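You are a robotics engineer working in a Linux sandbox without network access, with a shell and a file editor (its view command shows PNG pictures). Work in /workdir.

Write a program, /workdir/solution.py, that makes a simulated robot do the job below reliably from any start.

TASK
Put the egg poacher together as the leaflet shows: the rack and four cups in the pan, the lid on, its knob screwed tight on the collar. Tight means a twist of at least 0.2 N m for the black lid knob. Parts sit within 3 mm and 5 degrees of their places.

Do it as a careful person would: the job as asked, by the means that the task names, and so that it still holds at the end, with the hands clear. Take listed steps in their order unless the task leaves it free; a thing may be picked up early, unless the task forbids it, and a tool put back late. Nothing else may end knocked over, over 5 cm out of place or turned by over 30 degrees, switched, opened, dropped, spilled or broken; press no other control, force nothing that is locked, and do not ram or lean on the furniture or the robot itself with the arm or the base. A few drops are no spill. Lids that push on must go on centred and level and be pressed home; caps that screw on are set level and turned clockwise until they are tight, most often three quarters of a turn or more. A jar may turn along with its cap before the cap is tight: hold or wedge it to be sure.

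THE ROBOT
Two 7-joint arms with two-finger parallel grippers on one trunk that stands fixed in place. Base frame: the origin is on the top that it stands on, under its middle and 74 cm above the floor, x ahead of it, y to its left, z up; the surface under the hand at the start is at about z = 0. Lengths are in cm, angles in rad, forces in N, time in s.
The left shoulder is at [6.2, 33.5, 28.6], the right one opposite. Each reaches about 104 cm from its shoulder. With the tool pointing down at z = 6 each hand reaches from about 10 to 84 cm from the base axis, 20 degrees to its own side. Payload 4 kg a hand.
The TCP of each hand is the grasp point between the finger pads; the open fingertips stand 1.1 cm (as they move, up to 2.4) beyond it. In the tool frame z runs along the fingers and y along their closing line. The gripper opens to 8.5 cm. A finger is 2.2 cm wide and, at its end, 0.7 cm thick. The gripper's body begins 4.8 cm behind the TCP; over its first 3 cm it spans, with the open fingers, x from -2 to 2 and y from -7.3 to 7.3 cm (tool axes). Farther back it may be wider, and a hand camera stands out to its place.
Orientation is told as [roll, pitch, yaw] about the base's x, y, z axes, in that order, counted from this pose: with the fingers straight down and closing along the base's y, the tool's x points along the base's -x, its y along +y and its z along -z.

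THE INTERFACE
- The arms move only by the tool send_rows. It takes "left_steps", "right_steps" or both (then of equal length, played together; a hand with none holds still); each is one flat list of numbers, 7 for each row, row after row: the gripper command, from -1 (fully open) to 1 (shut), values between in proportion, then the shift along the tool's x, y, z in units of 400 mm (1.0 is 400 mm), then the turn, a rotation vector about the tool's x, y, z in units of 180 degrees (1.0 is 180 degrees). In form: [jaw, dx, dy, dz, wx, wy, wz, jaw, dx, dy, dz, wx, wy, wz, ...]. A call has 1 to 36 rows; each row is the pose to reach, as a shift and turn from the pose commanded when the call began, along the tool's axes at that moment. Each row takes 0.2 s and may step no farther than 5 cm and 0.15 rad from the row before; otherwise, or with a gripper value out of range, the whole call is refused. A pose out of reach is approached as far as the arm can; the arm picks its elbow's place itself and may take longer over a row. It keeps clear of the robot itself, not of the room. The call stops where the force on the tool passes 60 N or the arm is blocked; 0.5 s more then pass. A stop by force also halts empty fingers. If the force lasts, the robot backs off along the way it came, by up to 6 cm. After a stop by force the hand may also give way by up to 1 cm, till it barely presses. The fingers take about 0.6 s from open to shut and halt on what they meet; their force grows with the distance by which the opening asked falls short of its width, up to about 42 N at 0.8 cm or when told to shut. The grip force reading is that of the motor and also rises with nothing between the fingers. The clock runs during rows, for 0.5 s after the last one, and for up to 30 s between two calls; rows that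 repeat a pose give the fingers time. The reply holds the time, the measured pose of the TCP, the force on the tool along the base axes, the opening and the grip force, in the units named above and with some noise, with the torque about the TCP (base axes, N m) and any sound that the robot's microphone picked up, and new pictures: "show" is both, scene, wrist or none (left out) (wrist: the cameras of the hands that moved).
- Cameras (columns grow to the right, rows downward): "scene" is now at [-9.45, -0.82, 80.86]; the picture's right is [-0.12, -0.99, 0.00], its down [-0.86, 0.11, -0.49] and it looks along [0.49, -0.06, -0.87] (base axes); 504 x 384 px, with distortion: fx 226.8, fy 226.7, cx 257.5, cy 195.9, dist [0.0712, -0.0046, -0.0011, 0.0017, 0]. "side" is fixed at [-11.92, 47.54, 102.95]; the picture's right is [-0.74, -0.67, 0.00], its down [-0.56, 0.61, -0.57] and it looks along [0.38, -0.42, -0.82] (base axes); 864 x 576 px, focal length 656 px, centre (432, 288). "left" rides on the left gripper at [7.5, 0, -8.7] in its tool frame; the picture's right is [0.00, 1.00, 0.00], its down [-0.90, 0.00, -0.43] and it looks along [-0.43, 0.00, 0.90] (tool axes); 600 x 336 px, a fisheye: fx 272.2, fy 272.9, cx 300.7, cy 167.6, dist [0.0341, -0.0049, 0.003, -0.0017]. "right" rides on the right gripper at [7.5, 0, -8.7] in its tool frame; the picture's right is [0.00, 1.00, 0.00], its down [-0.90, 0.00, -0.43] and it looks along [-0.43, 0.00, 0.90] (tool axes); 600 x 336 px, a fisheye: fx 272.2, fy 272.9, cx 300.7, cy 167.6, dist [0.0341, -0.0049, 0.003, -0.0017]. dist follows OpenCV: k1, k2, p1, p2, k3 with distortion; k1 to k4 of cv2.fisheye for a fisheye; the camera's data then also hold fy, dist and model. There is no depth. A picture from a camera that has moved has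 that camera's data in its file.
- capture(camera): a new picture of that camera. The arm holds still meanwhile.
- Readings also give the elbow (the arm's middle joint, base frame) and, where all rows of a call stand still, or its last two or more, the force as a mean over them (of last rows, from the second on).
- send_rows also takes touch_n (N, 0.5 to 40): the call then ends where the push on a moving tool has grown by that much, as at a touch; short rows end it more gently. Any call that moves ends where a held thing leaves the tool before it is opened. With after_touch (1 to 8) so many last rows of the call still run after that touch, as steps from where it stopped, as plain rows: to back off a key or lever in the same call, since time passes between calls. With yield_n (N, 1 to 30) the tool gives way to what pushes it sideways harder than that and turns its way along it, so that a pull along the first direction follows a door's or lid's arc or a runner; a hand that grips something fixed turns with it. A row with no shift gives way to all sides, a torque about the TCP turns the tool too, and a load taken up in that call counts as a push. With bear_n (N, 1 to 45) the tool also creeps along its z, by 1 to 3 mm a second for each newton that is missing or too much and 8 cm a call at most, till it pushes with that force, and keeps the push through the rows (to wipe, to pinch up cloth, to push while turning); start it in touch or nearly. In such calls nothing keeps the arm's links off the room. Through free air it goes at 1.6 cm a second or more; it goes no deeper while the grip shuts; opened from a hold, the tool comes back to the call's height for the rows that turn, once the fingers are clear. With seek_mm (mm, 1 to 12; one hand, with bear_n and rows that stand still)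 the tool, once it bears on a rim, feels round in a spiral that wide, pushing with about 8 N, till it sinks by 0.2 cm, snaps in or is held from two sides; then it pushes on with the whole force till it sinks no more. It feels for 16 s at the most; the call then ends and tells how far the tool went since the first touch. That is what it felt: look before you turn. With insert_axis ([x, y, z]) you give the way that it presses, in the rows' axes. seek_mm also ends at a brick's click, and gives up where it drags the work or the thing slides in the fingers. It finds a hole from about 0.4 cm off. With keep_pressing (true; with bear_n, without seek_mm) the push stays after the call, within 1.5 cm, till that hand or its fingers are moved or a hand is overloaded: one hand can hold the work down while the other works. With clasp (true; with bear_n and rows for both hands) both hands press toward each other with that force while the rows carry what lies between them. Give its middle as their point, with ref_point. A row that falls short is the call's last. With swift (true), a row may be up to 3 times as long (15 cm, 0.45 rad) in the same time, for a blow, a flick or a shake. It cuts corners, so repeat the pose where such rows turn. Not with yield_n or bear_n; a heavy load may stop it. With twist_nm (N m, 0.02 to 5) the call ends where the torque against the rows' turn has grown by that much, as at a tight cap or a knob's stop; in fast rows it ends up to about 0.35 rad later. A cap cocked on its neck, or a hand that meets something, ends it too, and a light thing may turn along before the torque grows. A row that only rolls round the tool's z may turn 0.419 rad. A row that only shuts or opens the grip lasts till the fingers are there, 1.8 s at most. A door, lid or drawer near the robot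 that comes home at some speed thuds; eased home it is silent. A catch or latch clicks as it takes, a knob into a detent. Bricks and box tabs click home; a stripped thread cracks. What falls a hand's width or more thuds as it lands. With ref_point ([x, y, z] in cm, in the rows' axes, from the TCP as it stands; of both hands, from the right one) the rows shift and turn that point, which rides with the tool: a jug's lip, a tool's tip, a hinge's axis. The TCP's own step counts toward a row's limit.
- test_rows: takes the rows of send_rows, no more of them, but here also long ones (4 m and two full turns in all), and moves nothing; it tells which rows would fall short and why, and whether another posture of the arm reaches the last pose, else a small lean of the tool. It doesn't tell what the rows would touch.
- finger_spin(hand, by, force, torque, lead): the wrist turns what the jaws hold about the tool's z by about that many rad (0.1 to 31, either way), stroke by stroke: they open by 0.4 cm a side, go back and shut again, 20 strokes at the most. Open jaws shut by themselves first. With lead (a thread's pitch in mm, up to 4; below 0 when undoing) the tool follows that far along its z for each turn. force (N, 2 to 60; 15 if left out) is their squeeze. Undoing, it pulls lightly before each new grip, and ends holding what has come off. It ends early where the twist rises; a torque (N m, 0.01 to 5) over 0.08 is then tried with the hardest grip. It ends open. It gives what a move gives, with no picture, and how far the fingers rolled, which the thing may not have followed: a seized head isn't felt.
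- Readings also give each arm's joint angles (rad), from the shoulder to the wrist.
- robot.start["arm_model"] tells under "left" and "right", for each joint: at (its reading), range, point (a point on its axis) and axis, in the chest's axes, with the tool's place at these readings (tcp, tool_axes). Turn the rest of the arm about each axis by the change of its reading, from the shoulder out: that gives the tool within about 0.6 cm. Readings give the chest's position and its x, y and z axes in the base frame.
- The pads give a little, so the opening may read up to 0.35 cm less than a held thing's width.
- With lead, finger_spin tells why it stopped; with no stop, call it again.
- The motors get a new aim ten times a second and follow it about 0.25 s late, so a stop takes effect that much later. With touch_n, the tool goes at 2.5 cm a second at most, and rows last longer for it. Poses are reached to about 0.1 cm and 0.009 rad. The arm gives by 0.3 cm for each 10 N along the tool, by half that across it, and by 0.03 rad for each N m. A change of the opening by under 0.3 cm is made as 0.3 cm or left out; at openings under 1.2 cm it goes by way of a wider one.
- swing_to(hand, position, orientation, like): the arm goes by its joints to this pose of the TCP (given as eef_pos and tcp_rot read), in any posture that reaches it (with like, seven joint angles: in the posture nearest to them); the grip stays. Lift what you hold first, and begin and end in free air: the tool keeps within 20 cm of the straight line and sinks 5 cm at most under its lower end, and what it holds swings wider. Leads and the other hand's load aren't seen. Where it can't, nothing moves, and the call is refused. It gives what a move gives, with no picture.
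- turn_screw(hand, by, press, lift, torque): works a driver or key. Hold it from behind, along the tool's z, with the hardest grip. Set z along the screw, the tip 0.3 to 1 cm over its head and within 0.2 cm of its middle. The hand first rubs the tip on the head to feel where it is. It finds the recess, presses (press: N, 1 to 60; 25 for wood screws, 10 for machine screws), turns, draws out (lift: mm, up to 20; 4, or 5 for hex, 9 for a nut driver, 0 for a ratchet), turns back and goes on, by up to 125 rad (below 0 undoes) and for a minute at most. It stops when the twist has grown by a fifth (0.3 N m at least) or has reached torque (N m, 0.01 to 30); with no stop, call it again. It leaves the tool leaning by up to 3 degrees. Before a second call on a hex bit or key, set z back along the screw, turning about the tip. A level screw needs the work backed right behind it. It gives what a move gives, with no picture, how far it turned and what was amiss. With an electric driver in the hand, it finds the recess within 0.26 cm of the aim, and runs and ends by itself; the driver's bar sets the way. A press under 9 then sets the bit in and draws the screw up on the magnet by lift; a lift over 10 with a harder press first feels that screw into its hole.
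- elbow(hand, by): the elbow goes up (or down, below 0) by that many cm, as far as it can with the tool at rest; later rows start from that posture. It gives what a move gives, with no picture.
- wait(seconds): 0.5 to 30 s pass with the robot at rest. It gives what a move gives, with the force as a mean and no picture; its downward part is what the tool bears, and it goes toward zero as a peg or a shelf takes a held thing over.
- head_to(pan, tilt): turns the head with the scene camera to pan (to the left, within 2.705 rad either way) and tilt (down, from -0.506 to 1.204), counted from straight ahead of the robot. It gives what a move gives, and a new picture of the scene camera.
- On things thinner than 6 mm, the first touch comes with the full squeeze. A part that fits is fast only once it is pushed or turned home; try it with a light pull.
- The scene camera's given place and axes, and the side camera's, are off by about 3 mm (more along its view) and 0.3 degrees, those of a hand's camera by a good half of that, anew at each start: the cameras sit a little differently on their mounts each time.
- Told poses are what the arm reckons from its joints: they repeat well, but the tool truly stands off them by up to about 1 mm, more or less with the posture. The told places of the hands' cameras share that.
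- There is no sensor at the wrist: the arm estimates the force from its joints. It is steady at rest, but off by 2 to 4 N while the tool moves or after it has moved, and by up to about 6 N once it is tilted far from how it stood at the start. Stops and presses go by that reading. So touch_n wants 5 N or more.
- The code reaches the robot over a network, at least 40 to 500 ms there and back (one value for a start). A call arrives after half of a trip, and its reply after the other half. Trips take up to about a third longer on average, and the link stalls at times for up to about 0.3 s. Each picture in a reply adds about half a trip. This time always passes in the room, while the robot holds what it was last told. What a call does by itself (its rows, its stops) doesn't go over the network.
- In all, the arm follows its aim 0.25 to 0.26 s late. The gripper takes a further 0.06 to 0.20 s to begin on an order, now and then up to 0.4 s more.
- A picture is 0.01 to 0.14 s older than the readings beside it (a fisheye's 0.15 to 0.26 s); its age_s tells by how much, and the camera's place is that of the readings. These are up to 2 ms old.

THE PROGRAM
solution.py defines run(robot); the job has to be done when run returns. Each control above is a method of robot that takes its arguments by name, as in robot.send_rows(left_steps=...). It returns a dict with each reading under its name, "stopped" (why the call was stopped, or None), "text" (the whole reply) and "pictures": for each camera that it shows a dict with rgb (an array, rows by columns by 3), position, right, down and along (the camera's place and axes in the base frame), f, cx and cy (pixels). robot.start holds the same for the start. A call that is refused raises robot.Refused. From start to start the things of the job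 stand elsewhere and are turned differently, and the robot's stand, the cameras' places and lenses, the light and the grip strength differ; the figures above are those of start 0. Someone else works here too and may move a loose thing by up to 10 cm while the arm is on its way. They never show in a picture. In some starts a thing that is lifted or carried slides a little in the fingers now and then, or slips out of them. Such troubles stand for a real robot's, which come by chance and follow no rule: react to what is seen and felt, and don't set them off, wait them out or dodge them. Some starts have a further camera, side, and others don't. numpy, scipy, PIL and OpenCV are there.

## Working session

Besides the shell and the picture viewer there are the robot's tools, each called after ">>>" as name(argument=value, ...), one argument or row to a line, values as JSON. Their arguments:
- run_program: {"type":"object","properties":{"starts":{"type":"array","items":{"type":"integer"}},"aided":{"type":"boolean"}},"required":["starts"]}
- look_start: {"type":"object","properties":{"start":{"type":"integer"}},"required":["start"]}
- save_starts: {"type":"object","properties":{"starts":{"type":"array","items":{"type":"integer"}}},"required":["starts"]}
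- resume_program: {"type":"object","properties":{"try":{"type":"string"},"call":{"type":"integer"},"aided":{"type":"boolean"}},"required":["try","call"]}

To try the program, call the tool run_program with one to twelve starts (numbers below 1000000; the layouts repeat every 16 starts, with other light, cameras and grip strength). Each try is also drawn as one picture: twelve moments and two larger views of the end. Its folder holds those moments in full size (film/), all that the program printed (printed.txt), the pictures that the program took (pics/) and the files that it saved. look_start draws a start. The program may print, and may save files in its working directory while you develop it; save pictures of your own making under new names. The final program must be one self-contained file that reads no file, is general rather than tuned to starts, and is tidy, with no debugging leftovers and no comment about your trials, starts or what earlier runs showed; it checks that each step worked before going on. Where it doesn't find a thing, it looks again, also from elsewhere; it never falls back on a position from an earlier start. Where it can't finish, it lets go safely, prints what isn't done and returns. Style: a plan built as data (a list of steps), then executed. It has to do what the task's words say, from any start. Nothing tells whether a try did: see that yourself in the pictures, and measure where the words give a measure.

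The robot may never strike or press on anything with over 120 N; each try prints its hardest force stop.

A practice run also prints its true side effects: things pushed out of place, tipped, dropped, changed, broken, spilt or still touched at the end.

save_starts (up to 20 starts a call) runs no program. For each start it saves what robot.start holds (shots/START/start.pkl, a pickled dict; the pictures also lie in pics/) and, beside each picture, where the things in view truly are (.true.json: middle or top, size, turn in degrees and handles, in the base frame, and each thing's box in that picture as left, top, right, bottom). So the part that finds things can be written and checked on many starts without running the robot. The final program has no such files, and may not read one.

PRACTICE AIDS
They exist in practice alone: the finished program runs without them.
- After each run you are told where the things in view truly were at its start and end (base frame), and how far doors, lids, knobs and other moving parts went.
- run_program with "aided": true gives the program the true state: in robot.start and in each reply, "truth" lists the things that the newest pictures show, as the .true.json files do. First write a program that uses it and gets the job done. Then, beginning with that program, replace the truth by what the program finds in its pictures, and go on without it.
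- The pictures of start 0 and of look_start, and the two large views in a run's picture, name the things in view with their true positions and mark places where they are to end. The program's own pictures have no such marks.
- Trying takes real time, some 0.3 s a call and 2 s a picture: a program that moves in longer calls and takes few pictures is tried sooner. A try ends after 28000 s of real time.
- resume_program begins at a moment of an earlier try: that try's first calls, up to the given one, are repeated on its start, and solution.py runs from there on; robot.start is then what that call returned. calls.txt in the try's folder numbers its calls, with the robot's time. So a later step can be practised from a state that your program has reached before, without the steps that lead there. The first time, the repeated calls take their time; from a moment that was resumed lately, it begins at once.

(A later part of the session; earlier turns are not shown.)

```bash
cd /workdir && ls && wc -l src/*.py dev/*.py && cat build.sh && cat src/a_head.py src/b_arm.py src/c_room.py
```

```text
build.sh
dev
m0.png
m1.png
pics
runs
shots
solution.py
src
start0
   106 src/a_head.py
   118 src/b_arm.py
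   127 src/c_room.py
   217 src/d_view.py
   148 src/e_parts.py
   213 src/f_find.py
   124 src/g_hand.py
   122 src/h_crew.py
   303 src/i_job.py
    41 src/z_plan.py
    62 dev/L.py
    22 dev/cam.py
    14 dev/cmp.py
    18 dev/exp0.py
    47 dev/fake.py
    58 dev/kin0.py
    38 dev/lib0.py
    16 dev/mont.py
    16 dev/prof.py
    12 dev/slips.py
    20 dev/t.py
    19 dev/t1.py
    13 dev/t10.py
    12 dev/t11.py
     4 dev/t12.py
    22 dev/t13.py
    11 dev/t14.py
    37 dev/t15.py
    38 dev/t16.py
     6 dev/t17.py
    29 dev/t18.py
    14 dev/t19.py
     8 dev/t2.py
    12 dev/t20.py
    15 dev/t21.py
    22 dev/t22.py
    11 dev/t23.py
    20 dev/t24.py
    11 dev/t25.py
    13 dev/t3.py
    25 dev/t4.py
    10 dev/t5.py
     6 dev/t6.py
     5 dev/t7.py
    11 dev/t8.py
    10 dev/t9.py
    35 dev/tune.py
    41 dev/v0.py
    41 dev/w_cmp.py
    64 dev/w_log.py
    35 dev/w_truth.py
  2442 total
#!/bin/sh
# usage: build.sh [extra files appended]
cd /workdir; cat src/[a-z]_*.py "$@" > solution.py; python3 -c "import ast;ast.parse(open('solution.py').read())"; wc -l solution.py
"""Puts the egg poacher together: rack, four cups, lid, collar and knob, in the leaflet's order.

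Lengths are in cm, angles in rad, forces in N; places are in the robot's base frame.
"""
from contextlib import suppress
from dataclasses import dataclass, field, replace
from itertools import product

import cv2
import numpy as np
from scipy import ndimage
from scipy.spatial.distance import cdist
from scipy.spatial.transform import Rotation

UP = np.array([0.0, 0.0, 1.0])
TOOL_DOWN = np.diag([-1.0, 1.0, -1.0])
SIDES = ("left", "right")


class Setback(Exception):
    """Something did not go as meant; the step may look again and try anew."""


# ---------------------------------------------------------------- geometry

def unit(v):
    return v / np.maximum(np.linalg.norm(v, axis=-1, keepdims=True), 1e-9)


def dot(a, b):
    return (a * b).sum(-1)


def wrap(angle, period=2 * np.pi):
    return (angle + period / 2) % period - period / 2


def around(count):
    return np.arange(count) * 2 * np.pi / count


def heading(angle):
    """The level unit vectors at these angles."""
    return np.stack([np.cos(angle), np.sin(angle), np.zeros_like(angle)], -1)


def turn(vector):
    return Rotation.from_rotvec(vector).as_matrix()


def spin(angle):
    return turn(np.multiply.outer(angle, UP))


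def tool_axes(yaw, lean=0.0):
    """The tool pointing down, leaning about its closing line, then turned about the upright."""
    return spin(yaw) @ turn(np.multiply.outer(lean, [0.0, 1.0, 0.0])) @ TOOL_DOWN


def apart(a, b):
    """The level distance between places."""
    return np.linalg.norm(np.asarray(a)[..., :2] - np.asarray(b)[..., :2], axis=-1)


@dataclass(eq=False)
class Pose:
    """A place with axes, or a batch of them."""
    at: np.ndarray
    axes: np.ndarray = field(default_factory=lambda: np.eye(3))

    @staticmethod
    def stack(poses):
        return Pose(np.array([p.at for p in poses], float), np.array([p.axes for p in poses]))

    def __getitem__(self, index):
        return Pose(self.at[index], self.axes[index])

    def __matmul__(self, other):
        return Pose(self.at + dot(self.axes, other.at[..., None, :]), self.axes @ other.axes)

    def inverse(self):
        axes = self.axes.swapaxes(-1, -2)
        return Pose(-dot(axes, self.at[..., None, :]), axes)

    def place(self, points):
        return np.asarray(points) @ self.axes.swapaxes(-1, -2) + self.at[..., None, :]

    def shifted(self, by):
        return Pose(self.at + by, self.axes)

    def level(self, height):
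        return Pose(np.array([*self.at[:2], height]), spin(self.yaw))

    def turn_to(self, other):
        """The rotation vector, in base axes, that takes these axes to the other's."""
        return Rotation.from_matrix(other.axes @ self.axes.swapaxes(-1, -2)).as_rotvec()

    @property
    def yaw(self):
        return np.arctan2(self.axes[..., 1, 0], self.axes[..., 0, 0])

    @property
    def tilt(self):
        return np.arccos(np.clip(self.axes[..., 2, 2], -1, 1))


# ---------------------------------------------------------------- the robot's shape and reach

WIDEST = 8.5
PAD_HALF = 1.1
CAMERA = Pose(np.array([7.5, 0.0, -8.7]), turn([0.0, -0.445, 0.0]) @ spin(np.pi / 2))
PARKED = np.array([0.0, -0.35, 0.0, 1.05, 0.0, 1.8, 0.0])
SWIVELS = (0.0, -0.3, 0.3, -0.65, 0.65, -1.0, 1.0)

# Bulk is told as balls: rows of x, y, z and radius.
MAST = np.array([[0, 0, 2.5, 5.7], [-9.5, 0, 84, 11]]
                + [[x, 0, 11, 3.7] for x in (-8, -4.5, -1, 2, 5)]
                + [[-0.25 * (z - 13), 0, z, 3.0] for z in range(16, 76, 4)])
PALM = np.array([[0, 0, -6.8, 2.8], [0, 0, -10, 4.1], [0, 0, -13.5, 4.1], [0, 0, -17, 4.1], [0, 0, -21, 4.1],
                 [0, 0, -25.5, 4.6], [0, -4.8, -7.3, 2.3], [0, 4.8, -7.3, 2.3], [-4.6, 0, -10.5, 3.0],
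                 [5.0, -2.6, -15, 2.7], [5.0, 2.6, -15, 2.7], [7.8, 0, -9.8, 2.3]])
NOTHING = np.zeros((0, 4))


def tip_reach(opening):
    """How far the fingertips stand beyond the TCP."""
    return np.interp(opening, [1.5, 4.0, 5.5, 7.0, WIDEST], [2.44, 2.23, 2.01, 1.63, 1.09])


def hand_balls(opening):
    """The hand's bulk in its tool frame."""
    finger = [(-0.55, 0.35, 0.65, 0.7), (0.55, 0.35, 0.65, 0.7), (0, 0.5, 2.1, 1.25), (0, 0.9, 3.7, 1.5),
              (0, 1.2, 5.6, 2.0)]
    return np.vstack([PALM, [[x, side * (opening / 2 + out), tip_reach(opening) - back, radius]
                             for side in (-1, 1) for x, out, back, radius in finger]])


def moved(balls, pose):
    centres = pose.place(balls[:, :3])
    return np.concatenate([centres, np.broadcast_to(balls[:, 3:], (*centres.shape[:-1], 1))], -1)


def angle_about(axis, a, b):
    return np.arctan2(dot(np.cross(a, b), axis), dot(a, b) - dot(a, axis) * dot(b, axis))


class Arm:
    """One arm's kinematics. Postures come in batches, one to a row."""

    def __init__(self, model, chest):
        self.zero = np.array(model["at"])
        self.limits = np.array(model["range"]) + [0.1, -0.1]
        self.points = chest.place(model["point"])
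        self.axes = unit(np.array(model["axis"]) @ chest.axes.T)
        self.tool = chest @ Pose(np.array(model["tcp"]), Rotation.from_matrix(model["tool_axes"]).as_matrix().T)
        self.shoulder = np.array([*self.points[0, :2], self.points[1, 2]])
        self.base = np.array([[*self.shoulder[:2], z, 5.3] for z in (2, 7, 12, 17, 22)])
        self.lengths = np.linalg.norm(np.diff([*self.points[1::2], self.tool.at], axis=0), axis=1)

    def forward(self, q):
        """The tool's pose, and a point on each joint's axis and its direction."""
        link, points, axes = Pose(np.zeros((len(q), 3)), np.tile(np.eye(3), (len(q), 1, 1))), [], []
        for point, axis, angle in zip(self.points, self.axes, (q - self.zero).T):
            points.append(link.axes @ point + link.at)
            axes.append(link.axes @ axis)
            turned = link.axes @ turn(np.outer(angle, axis))
            link = Pose(points[-1] - turned @ point, turned)
        return link @ self.tool, np.stack(points, 1), np.stack(axes, 1)

    def follow(self, q, goal, rounds=4):
        """The postures that reach the goal with the least joint motion, as rows do, and which of them do."""
        for _ in range(rounds):
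            tool, points, axes = self.forward(q)
            miss = np.hstack([(goal.at - tool.at) / 30, tool.turn_to(goal)])
            rates = np.concatenate([np.cross(axes, tool.at[:, None] - points) / 30, axes], 2)
            q = q + (rates @ np.linalg.solve(rates.swapaxes(1, 2) @ rates + 1e-4 * np.eye(6), miss[..., None]))[..., 0]
        return q, np.linalg.norm(miss, axis=1) < 0.005

    def within(self, q):
        return ((q > self.limits[:, 0]) & (q < self.limits[:, 1])).all(1)

    def solve(self, goal, swivel):
        """Postures for the goals with the elbow swivelled so far from the top, and which of them are real."""
        upper, fore, hand = self.lengths
        reach = goal.at - hand * goal.axes[..., 2] - self.shoulder
        line = unit(reach)
        side = unit(np.cross(UP, line))
        out = np.cross(line, side) * np.cos(swivel)[:, None] + side * np.sin(swivel)[:, None]
        bend = np.arccos(np.clip((dot(reach, reach) - upper ** 2 - fore ** 2) / (2 * upper * fore), -1, 0.99))
        rise = np.arctan2(fore * np.sin(bend), upper + fore * np.cos(bend))[:, None]
        elbow = line * np.cos(rise) + out * np.sin(rise)
        q = np.zeros((len(line), 7))
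        q[:, 0] = np.arctan2(elbow[:, 1], elbow[:, 0]) * np.sign(self.axes[0, 2])
        q[:, 1], q[:, 3], q[:, 5] = np.arccos(elbow[:, 2]), bend, 1.0
        _, points, axes = self.forward(q)
        q[:, 2] = angle_about(axes[:, 2], points[:, 5] - points[:, 4], line)
        tool, points, axes = self.forward(q)
        q[:, 4] = angle_about(axes[:, 4], tool.axes[..., 2], goal.axes[..., 2])
        q[:, 5] = np.arccos(np.clip(dot(unit(points[:, 5] - points[:, 4]), goal.axes[..., 2]), -1, 1))
        tool, _, axes = self.forward(q)
        q[:, 6] = angle_about(axes[:, 6], tool.axes[..., 0], goal.axes[..., 0])
        q, real = self.follow(q, goal)
        flipped = wrap(q * [1, -1, 1, 1, 1, 1, 1] + [np.pi, 0, np.pi, 0, 0, 0, 0])
        q = np.where(np.abs(wrap(q[:, 2:3])) < 2.0, wrap(q), flipped)
        return q, real & self.within(q)

    def balls(self, q, carried):
        """The bulk of upper arm, forearm and hand; `carried` is the hand's own, with its load."""
        tool, points, axes = self.forward(q)
        shoulder, elbow, wrist = points[:, 1], points[:, 3], points[:, 5]

        def hinge(i, half, radius):
            return [(points[:, i] + way * half * axes[:, i], radius) for way in (-1, 1)]

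        def limb(a, b, *spots):
            return [(a + share * (b - a), radius) for share, radius in spots]

        upper = hinge(1, 2.8, 5.4) + limb(shoulder, elbow, (0.2, 6.3), (0.36, 5.4), (0.5, 5), (0.64, 5.4), (0.8, 6.3))
        fore = (hinge(3, 2.8, 5.4) + limb(elbow, wrist, (0.24, 5.8), (0.43, 4.8), (0.62, 4.2), (0.8, 4.8))
                + hinge(5, 2.0, 4.4))
        limbs = [np.stack([np.c_[at, np.full(len(q), radius)] for at, radius in part], 1) for part in (upper, fore)]
        return *limbs, moved(carried, tool)


# ---------------------------------------------------------------- keeping clear of things

ROBOT_GAP = 1.2
ROOM_GAP = 3.0
PART_GAP = 0.4
CLOSE = 3.0
SILL_DEPTH = 8.0
LEAFLET_WIDTH, LEAFLET_HEIGHT, LEAFLET_LEAN = 42.0, 26.5, 0.35


@dataclass
class Room:
    """The mat, with a wall along its right and far edges, and the leaflet that stands on it."""
    right: float
    left: float
    near: float
    far: float
    leaflet: np.ndarray

    def on_mat(self, points, margin):
        x, y = points[..., 0], points[..., 1]
        return np.minimum.reduce([y - self.right, self.left - y, x - self.near, self.far - x]) > margin

    def from_leaflet(self, points):
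        x, y, z = np.moveaxis(points - self.leaflet, -1, 0)
        gaps = [z * np.sin(LEAFLET_LEAN) - x * np.cos(LEAFLET_LEAN), np.abs(y) - LEAFLET_WIDTH / 2, z - LEAFLET_HEIGHT]
        return np.linalg.norm(np.maximum(gaps, 0), axis=0)

    def leaflet_balls(self):
        return np.array([[*(self.leaflet + [z * np.tan(LEAFLET_LEAN) + 2, y, z]), 3.5]
                         for y in np.linspace(-20, 20, 11) for z in np.linspace(0, LEAFLET_HEIGHT - 1, 8)])

    def from_furniture(self, points):
        x, y, _ = np.moveaxis(points, -1, 0)
        return np.minimum.reduce([self.from_leaflet(points), y - self.right, self.far - SILL_DEPTH - x])


@dataclass
class Space:
    """What one arm has to keep clear of. Posts are upright cylinders: rows of x, y, top and radius."""
    arm: Arm
    carried: np.ndarray
    room: Room
    robot: np.ndarray
    posts: np.ndarray
    floor: float = -3.0

    def slack(self, q):
        """By how much each posture keeps more than the gaps asked; below zero it comes too near."""
        upper, fore, hand = self.arm.balls(q, self.carried)
        balls = np.concatenate([upper, fore, hand], 1)
        centres, radii = balls[..., :3], balls[..., 3]
        robot = cdist(centres.reshape(-1, 3), self.robot[:, :3]) - self.robot[:, 3]
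        gaps = [robot.min(1).reshape(radii.shape) - radii - ROBOT_GAP,
                self.room.from_furniture(centres) - radii - ROOM_GAP,
                hand[..., 2] - hand[..., 3] - self.floor]
        own = np.concatenate([upper, np.broadcast_to(self.arm.base, (len(q), *self.arm.base.shape))], 1)
        own_gap = np.linalg.norm(hand[:, :, None, :3] - own[:, None, :, :3], axis=-1) - own[:, None, :, 3]
        gaps.append(own_gap.min(2) - hand[..., 3] - ROBOT_GAP)
        for x, y, top, radius in self.posts:
            beside, above = apart(hand, [x, y]) - radius, hand[..., 2] - top
            gaps.append(np.hypot(np.maximum(beside, 0), np.maximum(above, 0)) - hand[..., 3] - PART_GAP)
        return np.minimum.reduce([gap.min(1) for gap in gaps])

    def postures(self, goals, rise):
        """Ways to be at one of the goals and go straight up from it: (goal's index, posture on top, cost)."""
        index = np.repeat(np.arange(len(goals.at)), len(SWIVELS))
        swivel = np.tile(SWIVELS, len(goals.at))
        q, good = self.arm.solve(goals[index], swivel)
        slack = np.full(len(q), CLOSE)
        for height in np.linspace(0, rise, int(np.ceil(rise / 4)) + 1):
            index, swivel, q, slack = index[good], swivel[good], q[good], slack[good]
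            if not len(q):
                return index, q, slack
            q, good = self.arm.follow(q, goals[index].shifted(height * UP))
            slack = np.minimum(slack, self.slack(q))
            good &= self.arm.within(q) & (slack > 0)
        cramped = np.maximum(0.3 - np.minimum(q - self.arm.limits[:, 0], self.arm.limits[:, 1] - q), 0).sum(1)
        cost = 0.8 * np.abs(swivel) + 0.6 * (CLOSE - slack) + 3 * cramped
        return index[good], q[good], cost[good]

    def passable(self, starts, ends, step, least, sway):
        """Which of these joint-space lines stay clear, sink little and sway the load by no more than allowed."""
        count = int(np.abs(ends - starts).max() / step) + 2
        share = np.linspace(0, 1, count)[:, None]
        q = (starts[:, None] * (1 - share) + ends[:, None] * share).reshape(-1, 7)
        tool = self.arm.forward(q)[0]
        at, upward = tool.at.reshape(-1, count, 3), tool.axes[:, 2].reshape(-1, count, 3)
        chord = at[:, :1] * (1 - share) + at[:, -1:] * share
        good = np.linalg.norm(at - chord, axis=-1).max(1) < 17
        good &= at[..., 2].min(1) > np.minimum(at[:, 0, 2], at[:, -1, 2]) - 4
        good &= dot(upward, upward[:, :1]).min(1) >= np.cos(sway)
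        if good.any():
            good[good] = self.slack(q.reshape(-1, count, 7)[good].reshape(-1, 7)).reshape(-1, count).min(1) > least
        return good

    def route(self, start, goal, sway=np.pi):
        """Postures by which the joints can swing from start to goal, or None."""
        least = min(self.slack(np.array([start, goal])).min(), 0) - 0.05
        if self.passable(start[None], goal[None], 0.04, least, sway)[0]:
            return [goal]
        random = np.random.default_rng(0)
        for stops, spread in ((1, 0.2), (2, 0.2), (1, 0.5), (2, 0.5), (3, 0.4)):
            share = np.linspace(0, 1, stops + 2)[:, None]
            paths = np.tile(start * (1 - share) + goal * share, (400, 1, 1))
            via = paths[:, 1:-1].reshape(-1, 7)
            if sway < np.pi:
                tool = self.arm.forward(via)[0]
                upright = self.arm.forward(start[None])[0].axes[0]
                axes = spin(wrap(tool.yaw - Pose(start[:3], upright).yaw)) @ upright
                shift = random.normal(0, 25 * spread, (len(via), 3))
                via = self.arm.follow(via, Pose(tool.at + shift, axes))[0]
            else:
                via = via + random.normal(0, spread, via.shape)
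            paths[:, 1:-1] = via.reshape(-1, stops, 7)
            paths = paths[(self.arm.within(via) & (self.slack(via) > 0)).reshape(-1, stops).all(1)]
            paths = paths[np.argsort(np.linalg.norm(np.diff(paths, axis=1), axis=2).sum(1))][:60]
            for step in (0.2, 0.04):
                for leg in range(stops + 1):
                    if len(paths):
                        paths = paths[self.passable(paths[:, leg], paths[:, leg + 1], step, least, sway)][:30]
                paths = paths[:4]
            if len(paths):
                return list(paths[0, 1:])
        return None
```

```bash
cd /workdir && cat src/d_view.py src/e_parts.py
```

```text
# ---------------------------------------------------------------- pictures

STEEL, DARK, ORANGE, EITHER = range(4)
PALE, BLACK, WARM = range(3)


def blocked(eye, points, balls):
    """Which points are hidden from the eye behind any of these balls."""
    rays, centres = points - eye, balls[:, :3] - eye
    length = np.linalg.norm(rays, axis=-1, keepdims=True)
    along = rays / length @ centres.T
    return ((along > 0) & (along < length) & (dot(centres, centres) - along ** 2 < balls[:, 3] ** 2)).any(-1)


class View:
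    """One picture, told in channels that count from the mat's colour, and what may hide things in it."""

    def __init__(self, picture, balls, mount=None):
        self.camera = picture
        told = Pose(np.array(picture["position"]), np.array([picture[way] for way in ("right", "down", "along")]).T)
        self.eye = told @ mount if mount else told
        self.balls = balls[np.linalg.norm(balls[:, :3] - self.eye.at, axis=1) > balls[:, 3]]
        self.held = None
        rgb = cv2.GaussianBlur(np.asarray(picture["rgb"], np.float32), (0, 0), 0.7)
        red, green, blue = np.moveaxis(rgb / self.mat_colour(rgb), -1, 0)
        self.size = red.shape
        grey, warmth = (red + green + blue) / 3, (red - blue) / (red + blue + 0.1)
        self.channels = np.dstack([4 * (red - blue), -1.5 * grey, red + green - 2 * blue])
        self.shades = np.dstack([warmth, grey])

    @staticmethod
    def mat_colour(rgb):
        colours = cv2.GaussianBlur(rgb, (0, 0), 2)[::4, ::4].reshape(-1, 3)
        colours = colours[colours[:, 2] > 0.5 * np.median(colours[:, 2]) + 10]
        blueness = colours[:, 2] / (colours[:, 0] + 10)
        return np.median(colours[blueness >= np.percentile(blueness, 92)], axis=0)

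    def project(self, points):
        x, y, z = np.moveaxis((points - self.eye.at) @ self.eye.axes, -1, 0)
        camera = self.camera
        if camera.get("model") == "fisheye":
            radius = np.maximum(np.hypot(x, y), 1e-9)
            angle = np.arctan2(radius, z)
            scale = angle * np.polyval([*camera["dist"][::-1], 1], angle ** 2) / radius
            x, y = x * scale, y * scale
        else:
            x, y = x / np.maximum(z, 1e-2), y / np.maximum(z, 1e-2)
            k1, k2, p1, p2, k3 = camera.get("dist", np.zeros(5))
            r2 = np.minimum(x * x + y * y, 4.0)
            scale = 1 + r2 * (k1 + r2 * (k2 + r2 * k3))
            x, y = x * scale + 2 * p1 * x * y + p2 * (r2 + 2 * x * x), y * scale + p1 * (r2 + 2 * y * y) + 2 * p2 * x * y
        return np.stack([camera["f"] * x + camera["cx"], camera.get("fy", camera["f"]) * y + camera["cy"]], -1) - 0.5

    def shows(self, points, through_load=False):
        """Which points lie in the picture with neither the robot nor its load in front."""
        pixels, rays = self.project(points), points - self.eye.at
        seen = ((pixels > 3) & (pixels < np.array(self.size[::-1]) - 4)).all(-1)
        seen &= unit(rays) @ self.eye.axes[:, 2] > np.cos(1.03)
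        seen[seen] = ~blocked(self.eye.at, points[seen], self.balls)
        if self.held and not through_load:
            for height, inner, outer in self.held.kind.looks.screens:
                middle, axis = self.held.pose.place([height * UP])[0], self.held.pose.axes[:, 2]
                share = (middle - self.eye.at) @ axis / np.minimum(rays @ axis, -1e-6)
                off = np.linalg.norm(self.eye.at + share[..., None] * rays - middle, axis=-1)
                seen &= (share > 1) | (off < inner) | (off > outer)
        return seen

    def sample(self, image, pixels):
        return cv2.remap(image, pixels.astype(np.float32), None, cv2.INTER_CUBIC, borderMode=cv2.BORDER_REPLICATE)

    def cast(self, points, height):
        """Where the lines of sight to these points cross a level plane."""
        rays = points - self.eye.at
        return self.eye.at + rays * (height - self.eye.at[2]) / rays[..., 2:]

    def chart(self, cells):
        """The tones of a level grid of points, each from 0 on the bare mat to 1, and which points are seen."""
        seen = self.shows(cells)
        warmth, grey = np.moveaxis(self.sample(self.shades, self.project(cells)), -1, 0)
        pale = np.clip((warmth - 0.015) / 0.11, 0, 1)
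        bare = seen * (1.01 - pale) + 1e-6
        light = ndimage.gaussian_filter(grey * bare, 8) / ndimage.gaussian_filter(bare, 8) + 1e-3
        return np.clip([pale, (0.9 - grey / light) / 0.45, (warmth - 0.22) / 0.25], 0, 1), seen


# ---------------------------------------------------------------- fitting outlines to edges

FAINT = 0.05


@dataclass(frozen=True)
class Rim:
    """The outline of a turned shape, by the (radius, height) of its corners; of a hole, with `way` -1."""
    channel: int
    corners: tuple
    count: int
    centre: tuple = (0.0, 0.0, 0.0)
    way: float = 1.0

    def edge(self, eye):
        """Points of the outline as seen from the eye, the way along it and the way out of the channel's stuff."""
        out, eye = heading(around(self.count)), eye - self.centre
        points = np.vstack([radius * out + height * UP for radius, height in self.corners])
        out, outmost = np.tile(out, (len(self.corners), 1)), np.ones(len(points), bool)
        for radius, height in self.corners:
            outmost &= apart(eye + (points - eye) * (eye[2] - height) / (eye - points)[:, 2:], [0, 0]) > radius - 1e-3
        return self.centre + points[outmost], np.cross(UP, out[outmost]), self.way * out[outmost]


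@dataclass(frozen=True)
class Bar:
    """One side of a straight bar of this radius; `out` points roughly to that side."""
    channel: int
    ends: tuple
    out: tuple
    radius: float = 0.0
    count: int = 6

    def edge(self, eye):
        start, end = np.array(self.ends)
        points = np.linspace(start, end, self.count)
        along = np.tile(unit(end - start), (self.count, 1))
        out = unit(np.cross(along, points - eye))
        out *= np.sign(out @ self.out)[:, None]
        return points + self.radius * out, along, out


@dataclass
class Trace:
    """An outline laid over a picture: its visible points, and how steeply each channel falls across it."""
    points: np.ndarray
    across: np.ndarray
    steps: np.ndarray
    fall: np.ndarray
    share: float

    @staticmethod
    def of(view, outline, pose, reach, through_load=False):
        eye = pose.inverse().place([view.eye.at])[0]
        edges = [piece.edge(eye) for piece in outline]
        points, along, out = (np.vstack(part) for part in zip(*edges))
        channels = np.repeat([piece.channel for piece in outline], [len(edge[0]) for edge in edges])
        points = pose.place(points)
        seen = view.shows(points, through_load)
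        if seen.sum() < 8:
            return None
        points, along, out, channels = points[seen], along[seen], out[seen], channels[seen]
        pixels = view.project(points)
        along, out = (view.project(points + 0.02 * way @ pose.axes.T) - pixels for way in (along, out))
        across = unit(along[:, ::-1] * [1, -1])
        across *= np.where(dot(across, out) < 0, -1, 1)[:, None]
        steps = np.arange(-reach - 2, reach + 2.1, 0.5)
        lines = view.sample(view.channels, pixels[:, None] + steps[:, None] * across[:, None])
        falls = -2 * ndimage.gaussian_filter1d(lines, 1.4, axis=1, order=1, mode="nearest")
        falls = np.dstack([falls, np.hypot(falls[..., STEEL], falls[..., DARK]) / 1.5])
        return Trace(points, across, steps[3:-3], falls[np.arange(len(points)), 3:-3, channels], seen.mean())

    def offsets(self, reach):
        """How far out, in pixels, the likeliest edge lies at each point, and whether there is one."""
        before, middle, after = self.fall[:, :-2], self.fall[:, 1:-1], self.fall[:, 2:]
        peaks = (middle > before) & (middle >= after) & (middle > FAINT)
        merit = peaks * np.sqrt(np.clip(middle, 0, 0.5)) * np.exp(-0.5 * (self.steps[1:-1] / reach) ** 2)
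        best = np.arange(len(merit)), merit.argmax(1)
        between = (before[best] - after[best]) / np.minimum(before[best] - 2 * middle[best] + after[best], -1e-9)
        return self.steps[1:-1][best[1]] + 0.25 * np.clip(between, -1, 1), peaks[best]


@dataclass
class Fit:
    """A fitted pose, the share of its outline in sight, the share of that on edges, and its level uncertainty."""
    pose: Pose
    shown: float = 0.0
    support: float = 0.0
    doubt: float = np.inf


def fit(view, outline, guess, leeway, axes=np.eye(3), reaches=(8, 5, 3, 2, 2), through_load=False):
    """Moves an outline onto the picture's edges. `leeway` tells how far it may shift and turn along `axes`."""
    leeway, change = np.array(leeway, float), np.zeros(6)

    def posed(change):
        return Pose(guess.at + axes @ (leeway * change)[:3], turn(axes @ (leeway * change)[3:]) @ guess.axes)

    for reach in reaches:
        pose = posed(change)
        trace = Trace.of(view, outline, pose, reach, through_load)
        if trace is None:
            return Fit(guess)
        offsets, found = trace.offsets(reach)
        own, pixels = pose.inverse().place(trace.points), view.project(trace.points)
        rates = np.stack([dot(view.project(posed(change + 0.01 * way).place(own)) - pixels, trace.across) / 0.01
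                          for way in np.eye(6)], 1)
        step = np.zeros(6)
        for scale in (reach, reach / 2, reach / 3, reach / 4):
            weights = found / (1 + ((offsets - rates @ step) / scale) ** 2) ** 2
            normal = rates.T * weights @ rates + np.eye(6)
            step = np.linalg.solve(normal, rates.T @ (weights * offsets) - change)
        change = change + step
    spread = axes @ (np.linalg.inv(normal) * np.outer(leeway, leeway))[:3, :3] @ axes.T
    support = np.mean(found & (np.abs(offsets - rates @ step) < 1.5))
    return Fit(posed(change), trace.share, support, np.sqrt(np.linalg.eigvalsh(spread[:2, :2])[-1]))


def camera_mount(view, opening):
    """How a hand's camera truly sits on its mount, judged by where it sees the open finger pads."""
    tip, half, pads = tip_reach(opening) - 0.02, 1.035, []
    for side in (-1, 1):
        inner, outer = side * (opening / 2 - 0.01), side * (opening / 2 + 0.71)
        pads += [Bar(DARK, ((-half, inner, tip - 0.5), (-half, inner, tip - 3.0)), (-1, -side, 0), count=12),
                 Bar(DARK, ((-0.7, inner, tip), (0.7, inner, tip)), (0, -side, 1), count=12),
                 Bar(DARK, ((1.1, inner + side * 0.15, tip - 0.28), (1.1, outer - side * 0.15, tip - 0.28)), UP),
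                 Bar(DARK, ((half, outer, tip - 0.4), (half, outer, tip - 0.9)), (0, side, 0))]
    tool = view.eye @ CAMERA.inverse()
    found = fit(view, pads, tool, [0.2, 0.2, 0.2, 0, 0, 0], reaches=(10, 6, 4, 2, 2))
    return Pose((tool.at - found.pose.at) @ view.eye.axes) if found.support > 0.65 else None


# ---------------------------------------------------------------- the parts

@dataclass(frozen=True)
class Grip:
    """A way to pinch a part. Heights count from its foot; `offset` runs along its x axis, to a tab."""
    width: float
    opening: float
    release: float
    tips: float
    contact: float
    leans: tuple
    offset: float = 0.0
    squeeze: float = 0.0

    def poses(self):
        """Every such grasp, as the tool's pose in the part's frame, and how far each leans."""
        yaws = (np.pi / 2, -np.pi / 2) if self.offset else around(24)
        yaw, lean = np.array(list(product(yaws, self.leans))).T
        axes = tool_axes(yaw, lean)
        slope, depth = np.maximum(np.abs(lean), 1e-3), self.contact - self.tips
        side_edge = depth * np.tan(slope)
        end_edge = np.minimum(depth / np.tan(slope), 2 * PAD_HALF / np.cos(slope) - side_edge)
        way = np.where(lean < 0, 1.0, -1.0)
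        corner = [self.offset, 0, self.tips] - (way * (end_edge - side_edge) / 2)[:, None] * heading(yaw)
        return Pose(corner - (way * PAD_HALF)[:, None] * axes[..., 0] - tip_reach(self.width) * axes[..., 2], axes), lean


@dataclass(frozen=True)
class Looks:
    """How a part shows in pictures, told in its own frame.

    `bands` are rings at `height`: (inner radius, outer radius, tone, how much of that tone they hold).
    `marks` are where the picture changes on the way round; they tell its yaw, which repeats every `period`.
    `screens` are the flat rings by which it hides other things: (height, inner radius, outer radius).
    """
    outline: tuple
    height: float
    bands: tuple
    screens: tuple = ()
    marks: tuple = ()
    period: float = 0.0

    @property
    def turns(self):
        """Whether the outline itself shows the yaw."""
        return 0 < self.period < 2 * np.pi


@dataclass(frozen=True)
class Kind:
    """A kind of part. Its bulk is told as upright cylinders: (x, top, radius), in its own frame."""
    name: str
    count: int
    looks: Looks
    bulk: tuple
    grip: Grip = None
    rough_grip: Grip = None
    onto: str = None
    seats: tuple = ()

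    @property
    def radius(self):
        return self.bulk[0][2]

    @property
    def top(self):
        return max(top for _, top, _ in self.bulk)

    def balls(self):
        size = min(self.radius / 2, 1.4)
        ring = (self.radius - size + 0.2) * heading(around(int(2 + 2.2 * self.radius))) + size * UP
        return np.c_[ring, np.full(len(ring), size)]


def turned_seats(height, count):
    return tuple(Pose(height * UP, spin(yaw)) for yaw in around(count))


SLIGHT = (0.0, -0.15, 0.15, -0.3, 0.3)
STEEP = (*SLIGHT, -0.45, 0.45, -0.6, 0.6, -0.8, 0.8, -1.0, 1.0)
HOLES = np.pi / 4 + around(4)
HOLE_CIRCLE = 5.3
TAB_CIRCLE = 3.15

RACK_GRIP = Grip(width=1.6, opening=3.8, release=3.0, tips=1.0, contact=2.0, leans=SLIGHT)
TAB_GRIP = Grip(width=0.45, opening=2.2, release=1.3, tips=3.15, contact=3.9, leans=(0.0, -0.15, 0.15),
                offset=TAB_CIRCLE)
FLANGE_GRIP = Grip(width=6.95, opening=WIDEST, release=WIDEST, tips=1.4, contact=2.7, leans=STEEP, squeeze=6.5)
LID_GRIP = Grip(width=0.55, opening=2.8, release=2.2, tips=4.7, contact=5.6, leans=SLIGHT)
COLLAR_GRIP = Grip(width=4.0, opening=5.6, release=5.2, tips=0.08, contact=0.4, leans=SLIGHT)
KNOB_GRIP = Grip(width=3.55, opening=5.2, release=4.8, tips=0.6, contact=2.05, leans=SLIGHT)

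HANDLES = (*(Bar(DARK, ((end * 13.1, -1.5, 4.1), (end * 13.1, 1.5, 4.1)), (side, 0, 0), 0.43, 8)
             for end, side in product((-1, 1), repeat=2)),
           *(Bar(DARK, ((end * 11.2, leg * 2.78, 3.7), (end * 12.2, leg * 2.78, 3.7)), (0, side, 0), 0.43, 4)
             for end, leg, side in product((-1, 1), repeat=3)))
PAN = Looks((Rim(STEEL, ((10.26, 5.56),), 90), *HANDLES),
            5.5, ((0, 3.5, PALE, 1), (3.5, 7, PALE, 1), (8, 9.8, PALE, 1), (11, 12.5, PALE, 0.05)),
            marks=tuple(product((-12.4, -11.9, -11.4, 11.4, 11.9, 12.4), (-3.2, -2.35, 2.35, 3.2), (3.7,))), period=np.pi)
RACK = Looks((Rim(STEEL, ((9.9, 0.2),), 90),
              *(Rim(EITHER, ((3.18, 0.2),), 24, HOLE_CIRCLE * heading(yaw)) for yaw in HOLES)),
             0.2, ((0, 2, PALE, 0.95), (3.5, 7, PALE, 0.3), (8.6, 9.6, PALE, 0.95), (10.5, 11.5, PALE, 0.05)),
             screens=((0.1, 0, 10.1),),
             marks=tuple(HOLE_CIRCLE * heading(yaw) + 3.18 * heading(yaw + side * angle) + 0.2 * UP
                         for yaw, side, angle in product(HOLES, (-1, 1), (1.2, 1.6, 2.0, 2.4))), period=np.pi / 2)
LID = Looks((Rim(STEEL, ((10.45, 0.78),), 120), Rim(STEEL, ((9.56, 0.93),), 30, way=-1)),
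            0.9, ((3, 8.5, PALE, 0.2), (9.5, 10.4, PALE, 0.8), (11.2, 12.2, PALE, 0)),
            screens=((0.6, 9.0, 10.8),))
CUP = Looks((Rim(ORANGE, ((3.48, 2.88), (3.48, 2.68), (2.14, 0)), 60),),
            2.8, ((0, 2, WARM, 1), (2, 3.3, WARM, 1), (4.5, 5.5, WARM, 0.05)),
            screens=((2.8, 0, 3.7), (1.2, 0, 2.9), (0, 0, 2.4)),
            marks=tuple(product((2.95, 3.35), np.linspace(-0.95, 0.95, 5), np.linspace(2.88, 4.6, 4))), period=2 * np.pi)
COLLAR = Looks((Rim(EITHER, ((2.07, 0.58),), 48), Rim(DARK, ((0.29, 0.9),), 24)),
               0.6, ((0.5, 1.7, PALE, 0.95), (0.5, 1.7, BLACK, 0), (2.7, 3.7, PALE, 0.05)),
               screens=((0.3, 0, 2.3),))
KNOB = Looks((Rim(DARK, ((1.68, 2.7), (1.7, 1.52), (1.12, 0)), 48),),
             2.3, ((0, 1.4, BLACK, 0.95), (2.8, 3.8, BLACK, 0.05), (2.8, 3.8, PALE, 0)),
             screens=((2.6, 0, 2.0), (1.3, 0, 2.0), (0, 0, 1.4)))

KINDS = {kind.name: kind for kind in (
    Kind("pan", 1, PAN, ((0, 5.6, 10.4), (-10.8, 5.4, 3.9), (10.8, 5.4, 3.9))),
    Kind("rack", 1, RACK, ((0, 0.2, 9.9), (0, 2.8, 0.8)), RACK_GRIP, replace(RACK_GRIP, leans=STEEP[:9]),
         "pan", turned_seats(4.4, 4)),
    Kind("lid", 1, LID, ((0, 3.0, 10.4), (0, 4.4, 8.0), (0, 6.5, 0.3)), LID_GRIP, replace(LID_GRIP, leans=STEEP[:9]),
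         "pan", turned_seats(4.9, 24)),
    Kind("cup", 4, CUP, ((0, 2.9, 3.5), (TAB_CIRCLE, 4.6, 0.9)), TAB_GRIP, FLANGE_GRIP,
         "rack", tuple(Pose(HOLE_CIRCLE * heading(yaw) - 2.3 * UP, spin(yaw)) for yaw in HOLES)),
    Kind("collar", 1, COLLAR, ((0, 0.9, 2.05),), COLLAR_GRIP, replace(COLLAR_GRIP, leans=STEEP[:11]),
         "lid", turned_seats(4.4, 24)),
    Kind("knob", 1, KNOB, ((0, 2.8, 1.75),), KNOB_GRIP, replace(KNOB_GRIP, leans=STEEP),
         "lid", turned_seats(5.7, 24)),
)}


LOOSE, HELD, PLACED = "loose", "held", "placed"


@dataclass(eq=False)
class Part:
    kind: Kind
    pose: Pose
    state: str = LOOSE

    def posts(self):
        return [[*(self.pose.at + x * heading(self.pose.yaw))[:2], self.pose.at[2] + top, radius]
                for x, top, radius in self.kind.bulk]
```

```bash
cd /workdir && cat src/f_find.py
```

```text
# ---------------------------------------------------------------- searching the mat

CELL = 0.5
HEADROOM = 4.0
LIKE = 0.3


def grid(low, high):
    x, y = np.meshgrid(np.arange(low[0], high[0], CELL), np.arange(low[1], high[1], CELL), indexing="ij")
    return np.dstack([x, y, 0 * x])


def best_stretch(merits, places):
    """The ends of the stretch over which the merits add up to the most."""
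    total = np.cumsum(merits)
    end = (total - np.minimum.accumulate(total)).argmax()
    return places[total[:end + 1].argmin()], places[end]


def find_room(views):
    """Finds the edges of the blue mat, and the foot of the leaflet that hides its far middle."""
    cells = grid((-20, -100), (100, 100))
    charts = [view.chart(cells) for view in views]
    seen = np.any([seen for _, seen in charts], axis=0)
    blue = seen * (1 - 2 * np.min([np.where(seen, tones[PALE], 1) for tones, seen in charts], axis=0))
    right, left = best_stretch((blue + 0.4 * seen)[40:180].sum(0), cells[0, :, 1])
    inside = (cells[0, :, 1] > right) & (cells[0, :, 1] < left)
    near, far = best_stretch((blue + 0.6 * seen)[:, inside].sum(1), cells[:, 0, 0])
    foot = np.zeros((12, int(LEAFLET_WIDTH / CELL) + 12))
    foot[:6, 6:-6], foot[6:, 6:-6], foot[6:, :6], foot[6:, -6:] = 1, -1, 1, 1
    room = Room(right, left, near, far, None)
    merit = cv2.filter2D(blue, -1, foot) * room.on_mat(cells, 12)
    room.leaflet = cells.reshape(-1, 3)[merit.argmax()]
    if min(left - right, far - near) < 60 or merit.max() < 0.25 * np.abs(foot).sum():
        raise Setback("the mat and its leaflet are not in sight")
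    return room


def spot(views, kind, cells, room):
    """The places where the views look like such a part standing on these cells, the likest first."""
    looks = kind.looks
    points = cells + looks.height * UP
    tones, weight = 0, 0
    for view in views:
        chart, seen = view.chart(points)
        seen = seen & room.on_mat(view.cast(points, 0.0), 1.0)
        tones, weight = tones + chart * seen, weight + 1.0 * seen
    misfit = 0
    for inner, outer, tone, share in looks.bands:
        span = np.arange(-round(outer / CELL), round(outer / CELL) + 1) * CELL
        radius = np.hypot(span[:, None], span)
        ring = 1.0 * ((radius >= inner) & (radius <= outer))
        held, total, shown = (cv2.filter2D(chart, -1, ring / ring.sum(), borderType=cv2.BORDER_CONSTANT)
                              for chart in (tones[tone], weight, np.minimum(weight, 1)))
        misfit = misfit + (held / np.maximum(total, 1e-3) - share) ** 2 + 0.2 * (1 - shown) ** 2 + (shown < 0.2)
    misfit = np.sqrt(misfit / len(looks.bands))
    best = (misfit < LIKE) & (misfit == ndimage.minimum_filter(misfit, int(2 * kind.radius / CELL)))
    best &= room.on_mat(cells, kind.radius - 2) & (room.from_leaflet(cells) > kind.radius - 2)
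    order = np.argsort(misfit[best])
    return cells[best][order], misfit[best][order]


def facing(view, looks, at, yaw=0.0):
    """A level pose at this place, turned from `yaw` so that the part's marks fall where the picture shows them."""
    if not looks.marks:
        return Pose(at, spin(yaw))
    yaws = yaw + np.arange(-looks.period / 2, looks.period / 2, 0.04)
    poses = Pose(np.tile(at, (len(yaws), 1)), spin(yaws))
    marks = poses.place(looks.marks)
    marks = view.cast(marks, marks[..., 2].min())
    ends = [marks + way * unit(np.cross(UP, marks - at)) for way in (-0.14, 0.14)]
    seen = view.shows(ends[0]) & view.shows(ends[1])
    before, after = (view.sample(view.channels, view.project(end)) for end in ends)
    change = np.minimum(np.linalg.norm(after - before, axis=-1), 0.3) * seen
    return poses[(change.sum(1) / (seen.sum(1) + 0.3 * seen.shape[1])).argmax()]


def fit_standing(view, looks, guess):
    """Fits a part that can only have slid and turned on what it stands on."""
    reach = np.clip(0.6 * view.camera["f"] / np.linalg.norm(guess.at - view.eye.at), 4, 10)
    return fit(view, looks.outline, guess, [0.4, 0.4, 0, 0, 0, 0.04 * looks.turns], reaches=(round(reach), 4, 3, 2, 2))


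def fit_free(view, looks, guess, axes=np.eye(3), through_load=False):
    """Fits a part that may also have sunk or tilted, and believes that only where the picture clearly shows it."""
    yaw = 0.04 * looks.turns
    level, free = (fit(view, looks.outline, guess, leeway, axes, (14, 8, 4, 2, 2), through_load)
                   for leeway in ([0.3, 0.3, 0, 0, 0, yaw], [0.3, 0.3, 0.5, 0.03, 0.1, yaw]))
    return free if free.support > max(level.support + 0.1, 0.68) else level


class Layout:
    """What is known of the room and of the parts in it."""

    def __init__(self, room):
        self.room = room
        self.parts = []

    def known(self, kind, *states):
        return [part for part in self.parts if part.kind is kind and (part.state in states or not states)]

    def lacking(self):
        return [kind for kind in KINDS.values() if len(self.known(kind)) < kind.count]

    def assembled(self):
        return [part for part in self.parts if part.state == PLACED]

    def base_for(self, kind):
        return self.known(KINDS[kind.onto], PLACED)[0]

    def landmark(self):
        """The part whose outline tells where the poacher stands."""
        return (self.known(KINDS["lid"], PLACED) or self.known(KINDS["pan"]))[0]

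    def free_seats(self, kind):
        base, taken = self.base_for(kind), self.known(kind, PLACED)
        return Pose.stack([seat for seat in kind.seats
                           if all(apart((base.pose @ seat).at, part.pose.at) > 2 for part in taken)])

    def posts(self, without=()):
        return np.array([post for part in self.parts if part.state != HELD and part not in without
                         for post in part.posts()]).reshape(-1, 4)

    def gap(self, places, without=()):
        """How far these places are from the nearest part."""
        posts = self.posts(without)
        return (apart(places[..., None, :], posts) - posts[:, 3]).min(-1, initial=np.inf)

    def clear_height(self, at):
        """The height at which a hand and its load may pass over this place."""
        posts = self.posts()
        return max([KINDS["lid"].top, *posts[apart(posts, at) < 20, 2]]) + HEADROOM

    def free_spots(self, part, shoulders):
        """Bare places on the mat where a part can be set down, those handy for both arms first."""
        spots = np.array([[x, y, 0.0] for x in range(18, 52, 3) for y in range(-60, 61, 3)])
        gap = np.minimum(self.gap(spots, [part]), self.room.from_furniture(spots) - 6)
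        reach = np.array([apart(spots, shoulder) for shoulder in shoulders])
        cost = 0.1 * np.maximum(reach.max(0) - 58, 0) + 0.4 * np.maximum(33 - reach.min(0), 0)
        cost += 0.5 * np.maximum(part.kind.radius + 8 - gap, 0) + 0.3 * np.maximum(24 - apart(spots, [0, 0]), 0)
        good = (gap > part.kind.radius + 3) & self.room.on_mat(spots, part.kind.radius + 4)
        return spots[good][np.argsort(cost[good])]

    def cells(self):
        return grid((self.room.near, self.room.right), (self.room.far, self.room.left))

    def discover(self, views):
        """Adds the parts that are lacking, as far as the views show them on the mat."""
        for kind in self.lacking():
            for at, misfit in zip(*spot(views, kind, self.cells(), self.room)):
                if kind in self.lacking() and self.gap(at) > kind.radius - 2:
                    best = max((fit_standing(view, kind.looks, facing(view, kind.looks, at)) for view in views),
                               key=lambda found: found.shown * found.support)
                    if best.shown * best.support > 0.25 + 2 * misfit:
                        self.parts.append(Part(kind, best.pose, LOOSE if kind.onto else PLACED))

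    def discover_on_top(self, kind, view):
        """Adds a lacking part that lies about one of its seats; it still has to be seated properly."""
        for seat in (self.base_for(kind).pose @ self.free_seats(kind))[:kind.count]:
            found = fit_free(view, kind.looks, facing(view, kind.looks, seat.at, seat.yaw))
            if kind in self.lacking() and found.support > 0.7 and all(
                    apart(part.pose.at, seat.at) > 2 for part in self.known(kind)):
                self.parts.append(Part(kind, found.pose))

    def blind_spot(self, views, robot, tried):
        """The middle of the largest patch of the mat that none of the views shows well, or None."""
        cells = self.cells()
        seen = np.any([ndimage.minimum_filter(view.shows(cells + UP), 13) for view in views], axis=0)
        taken = np.vstack([robot[robot[:, 2] < 3], *([*at, 5.0] for at in tried)])
        hidden = ~seen & (self.gap(cells) > 2) & (apart(cells[..., None, :], taken) > taken[:, 3] + 1.5).all(-1)
        hidden &= (self.room.from_furniture(cells) > 4) & (cells[..., 0] > 0)
        area = ndimage.gaussian_filter(1.0 * hidden, 8) * hidden
        return cells.reshape(-1, 3)[area.argmax()] if hidden.any() else None

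    def guesses(self, part, view, afresh):
        if not afresh:
            yield part.pose
        root = self.assembled()[0] if part.state == PLACED else part
        places = spot([view], root.kind, grid(root.pose.at - 26, root.pose.at + 26) + root.pose.at[2] * UP, self.room)[0]
        places = places[(apart(places, root.pose.at) < 14) & (self.gap(places, self.moving_with(part)) > 0)]
        for at in sorted(places[:4], key=lambda at: apart(at, root.pose.at)):
            yield facing(view, root.kind.looks, at, root.pose.yaw) @ root.pose.inverse() @ part.pose
        if afresh:
            yield facing(view, root.kind.looks, root.pose.at, root.pose.yaw) @ root.pose.inverse() @ part.pose

    def moving_with(self, part):
        return self.assembled() if part.state == PLACED else [part]

    def track(self, part, view, afresh=False):
        """Finds a part again in a close view and tells how far it lay from where it was thought to be."""
        for guess in self.guesses(part, view, afresh):
            found = fit_standing(view, part.kind.looks, guess)
            if found.support > 0.52 and found.doubt < 0.1:
                shift, change = apart(found.pose.at, part.pose.at), found.pose @ part.pose.inverse()
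                for member in self.moving_with(part):
                    member.pose = change @ member.pose
                return shift
        if part.state == LOOSE:
            self.parts.remove(part)
        raise Setback(f"the {part.kind.name} is not where it was")

    def confirm(self, part, target, view):
        """Counts a part that has been let go as placed, if the picture shows it on its seat."""
        found = fit_free(view, part.kind.looks, target)
        if found.support < 0.5:
            self.parts.remove(part)
            raise Setback(f"the {part.kind.name} is not to be seen on its seat")
        part.pose = found.pose
        if np.linalg.norm(part.pose.at - target.at) > 0.45 or np.linalg.norm(target.turn_to(part.pose)) > 0.07:
            raise Setback(f"the {part.kind.name} sits askew")
        part.pose, part.state = target, PLACED
```

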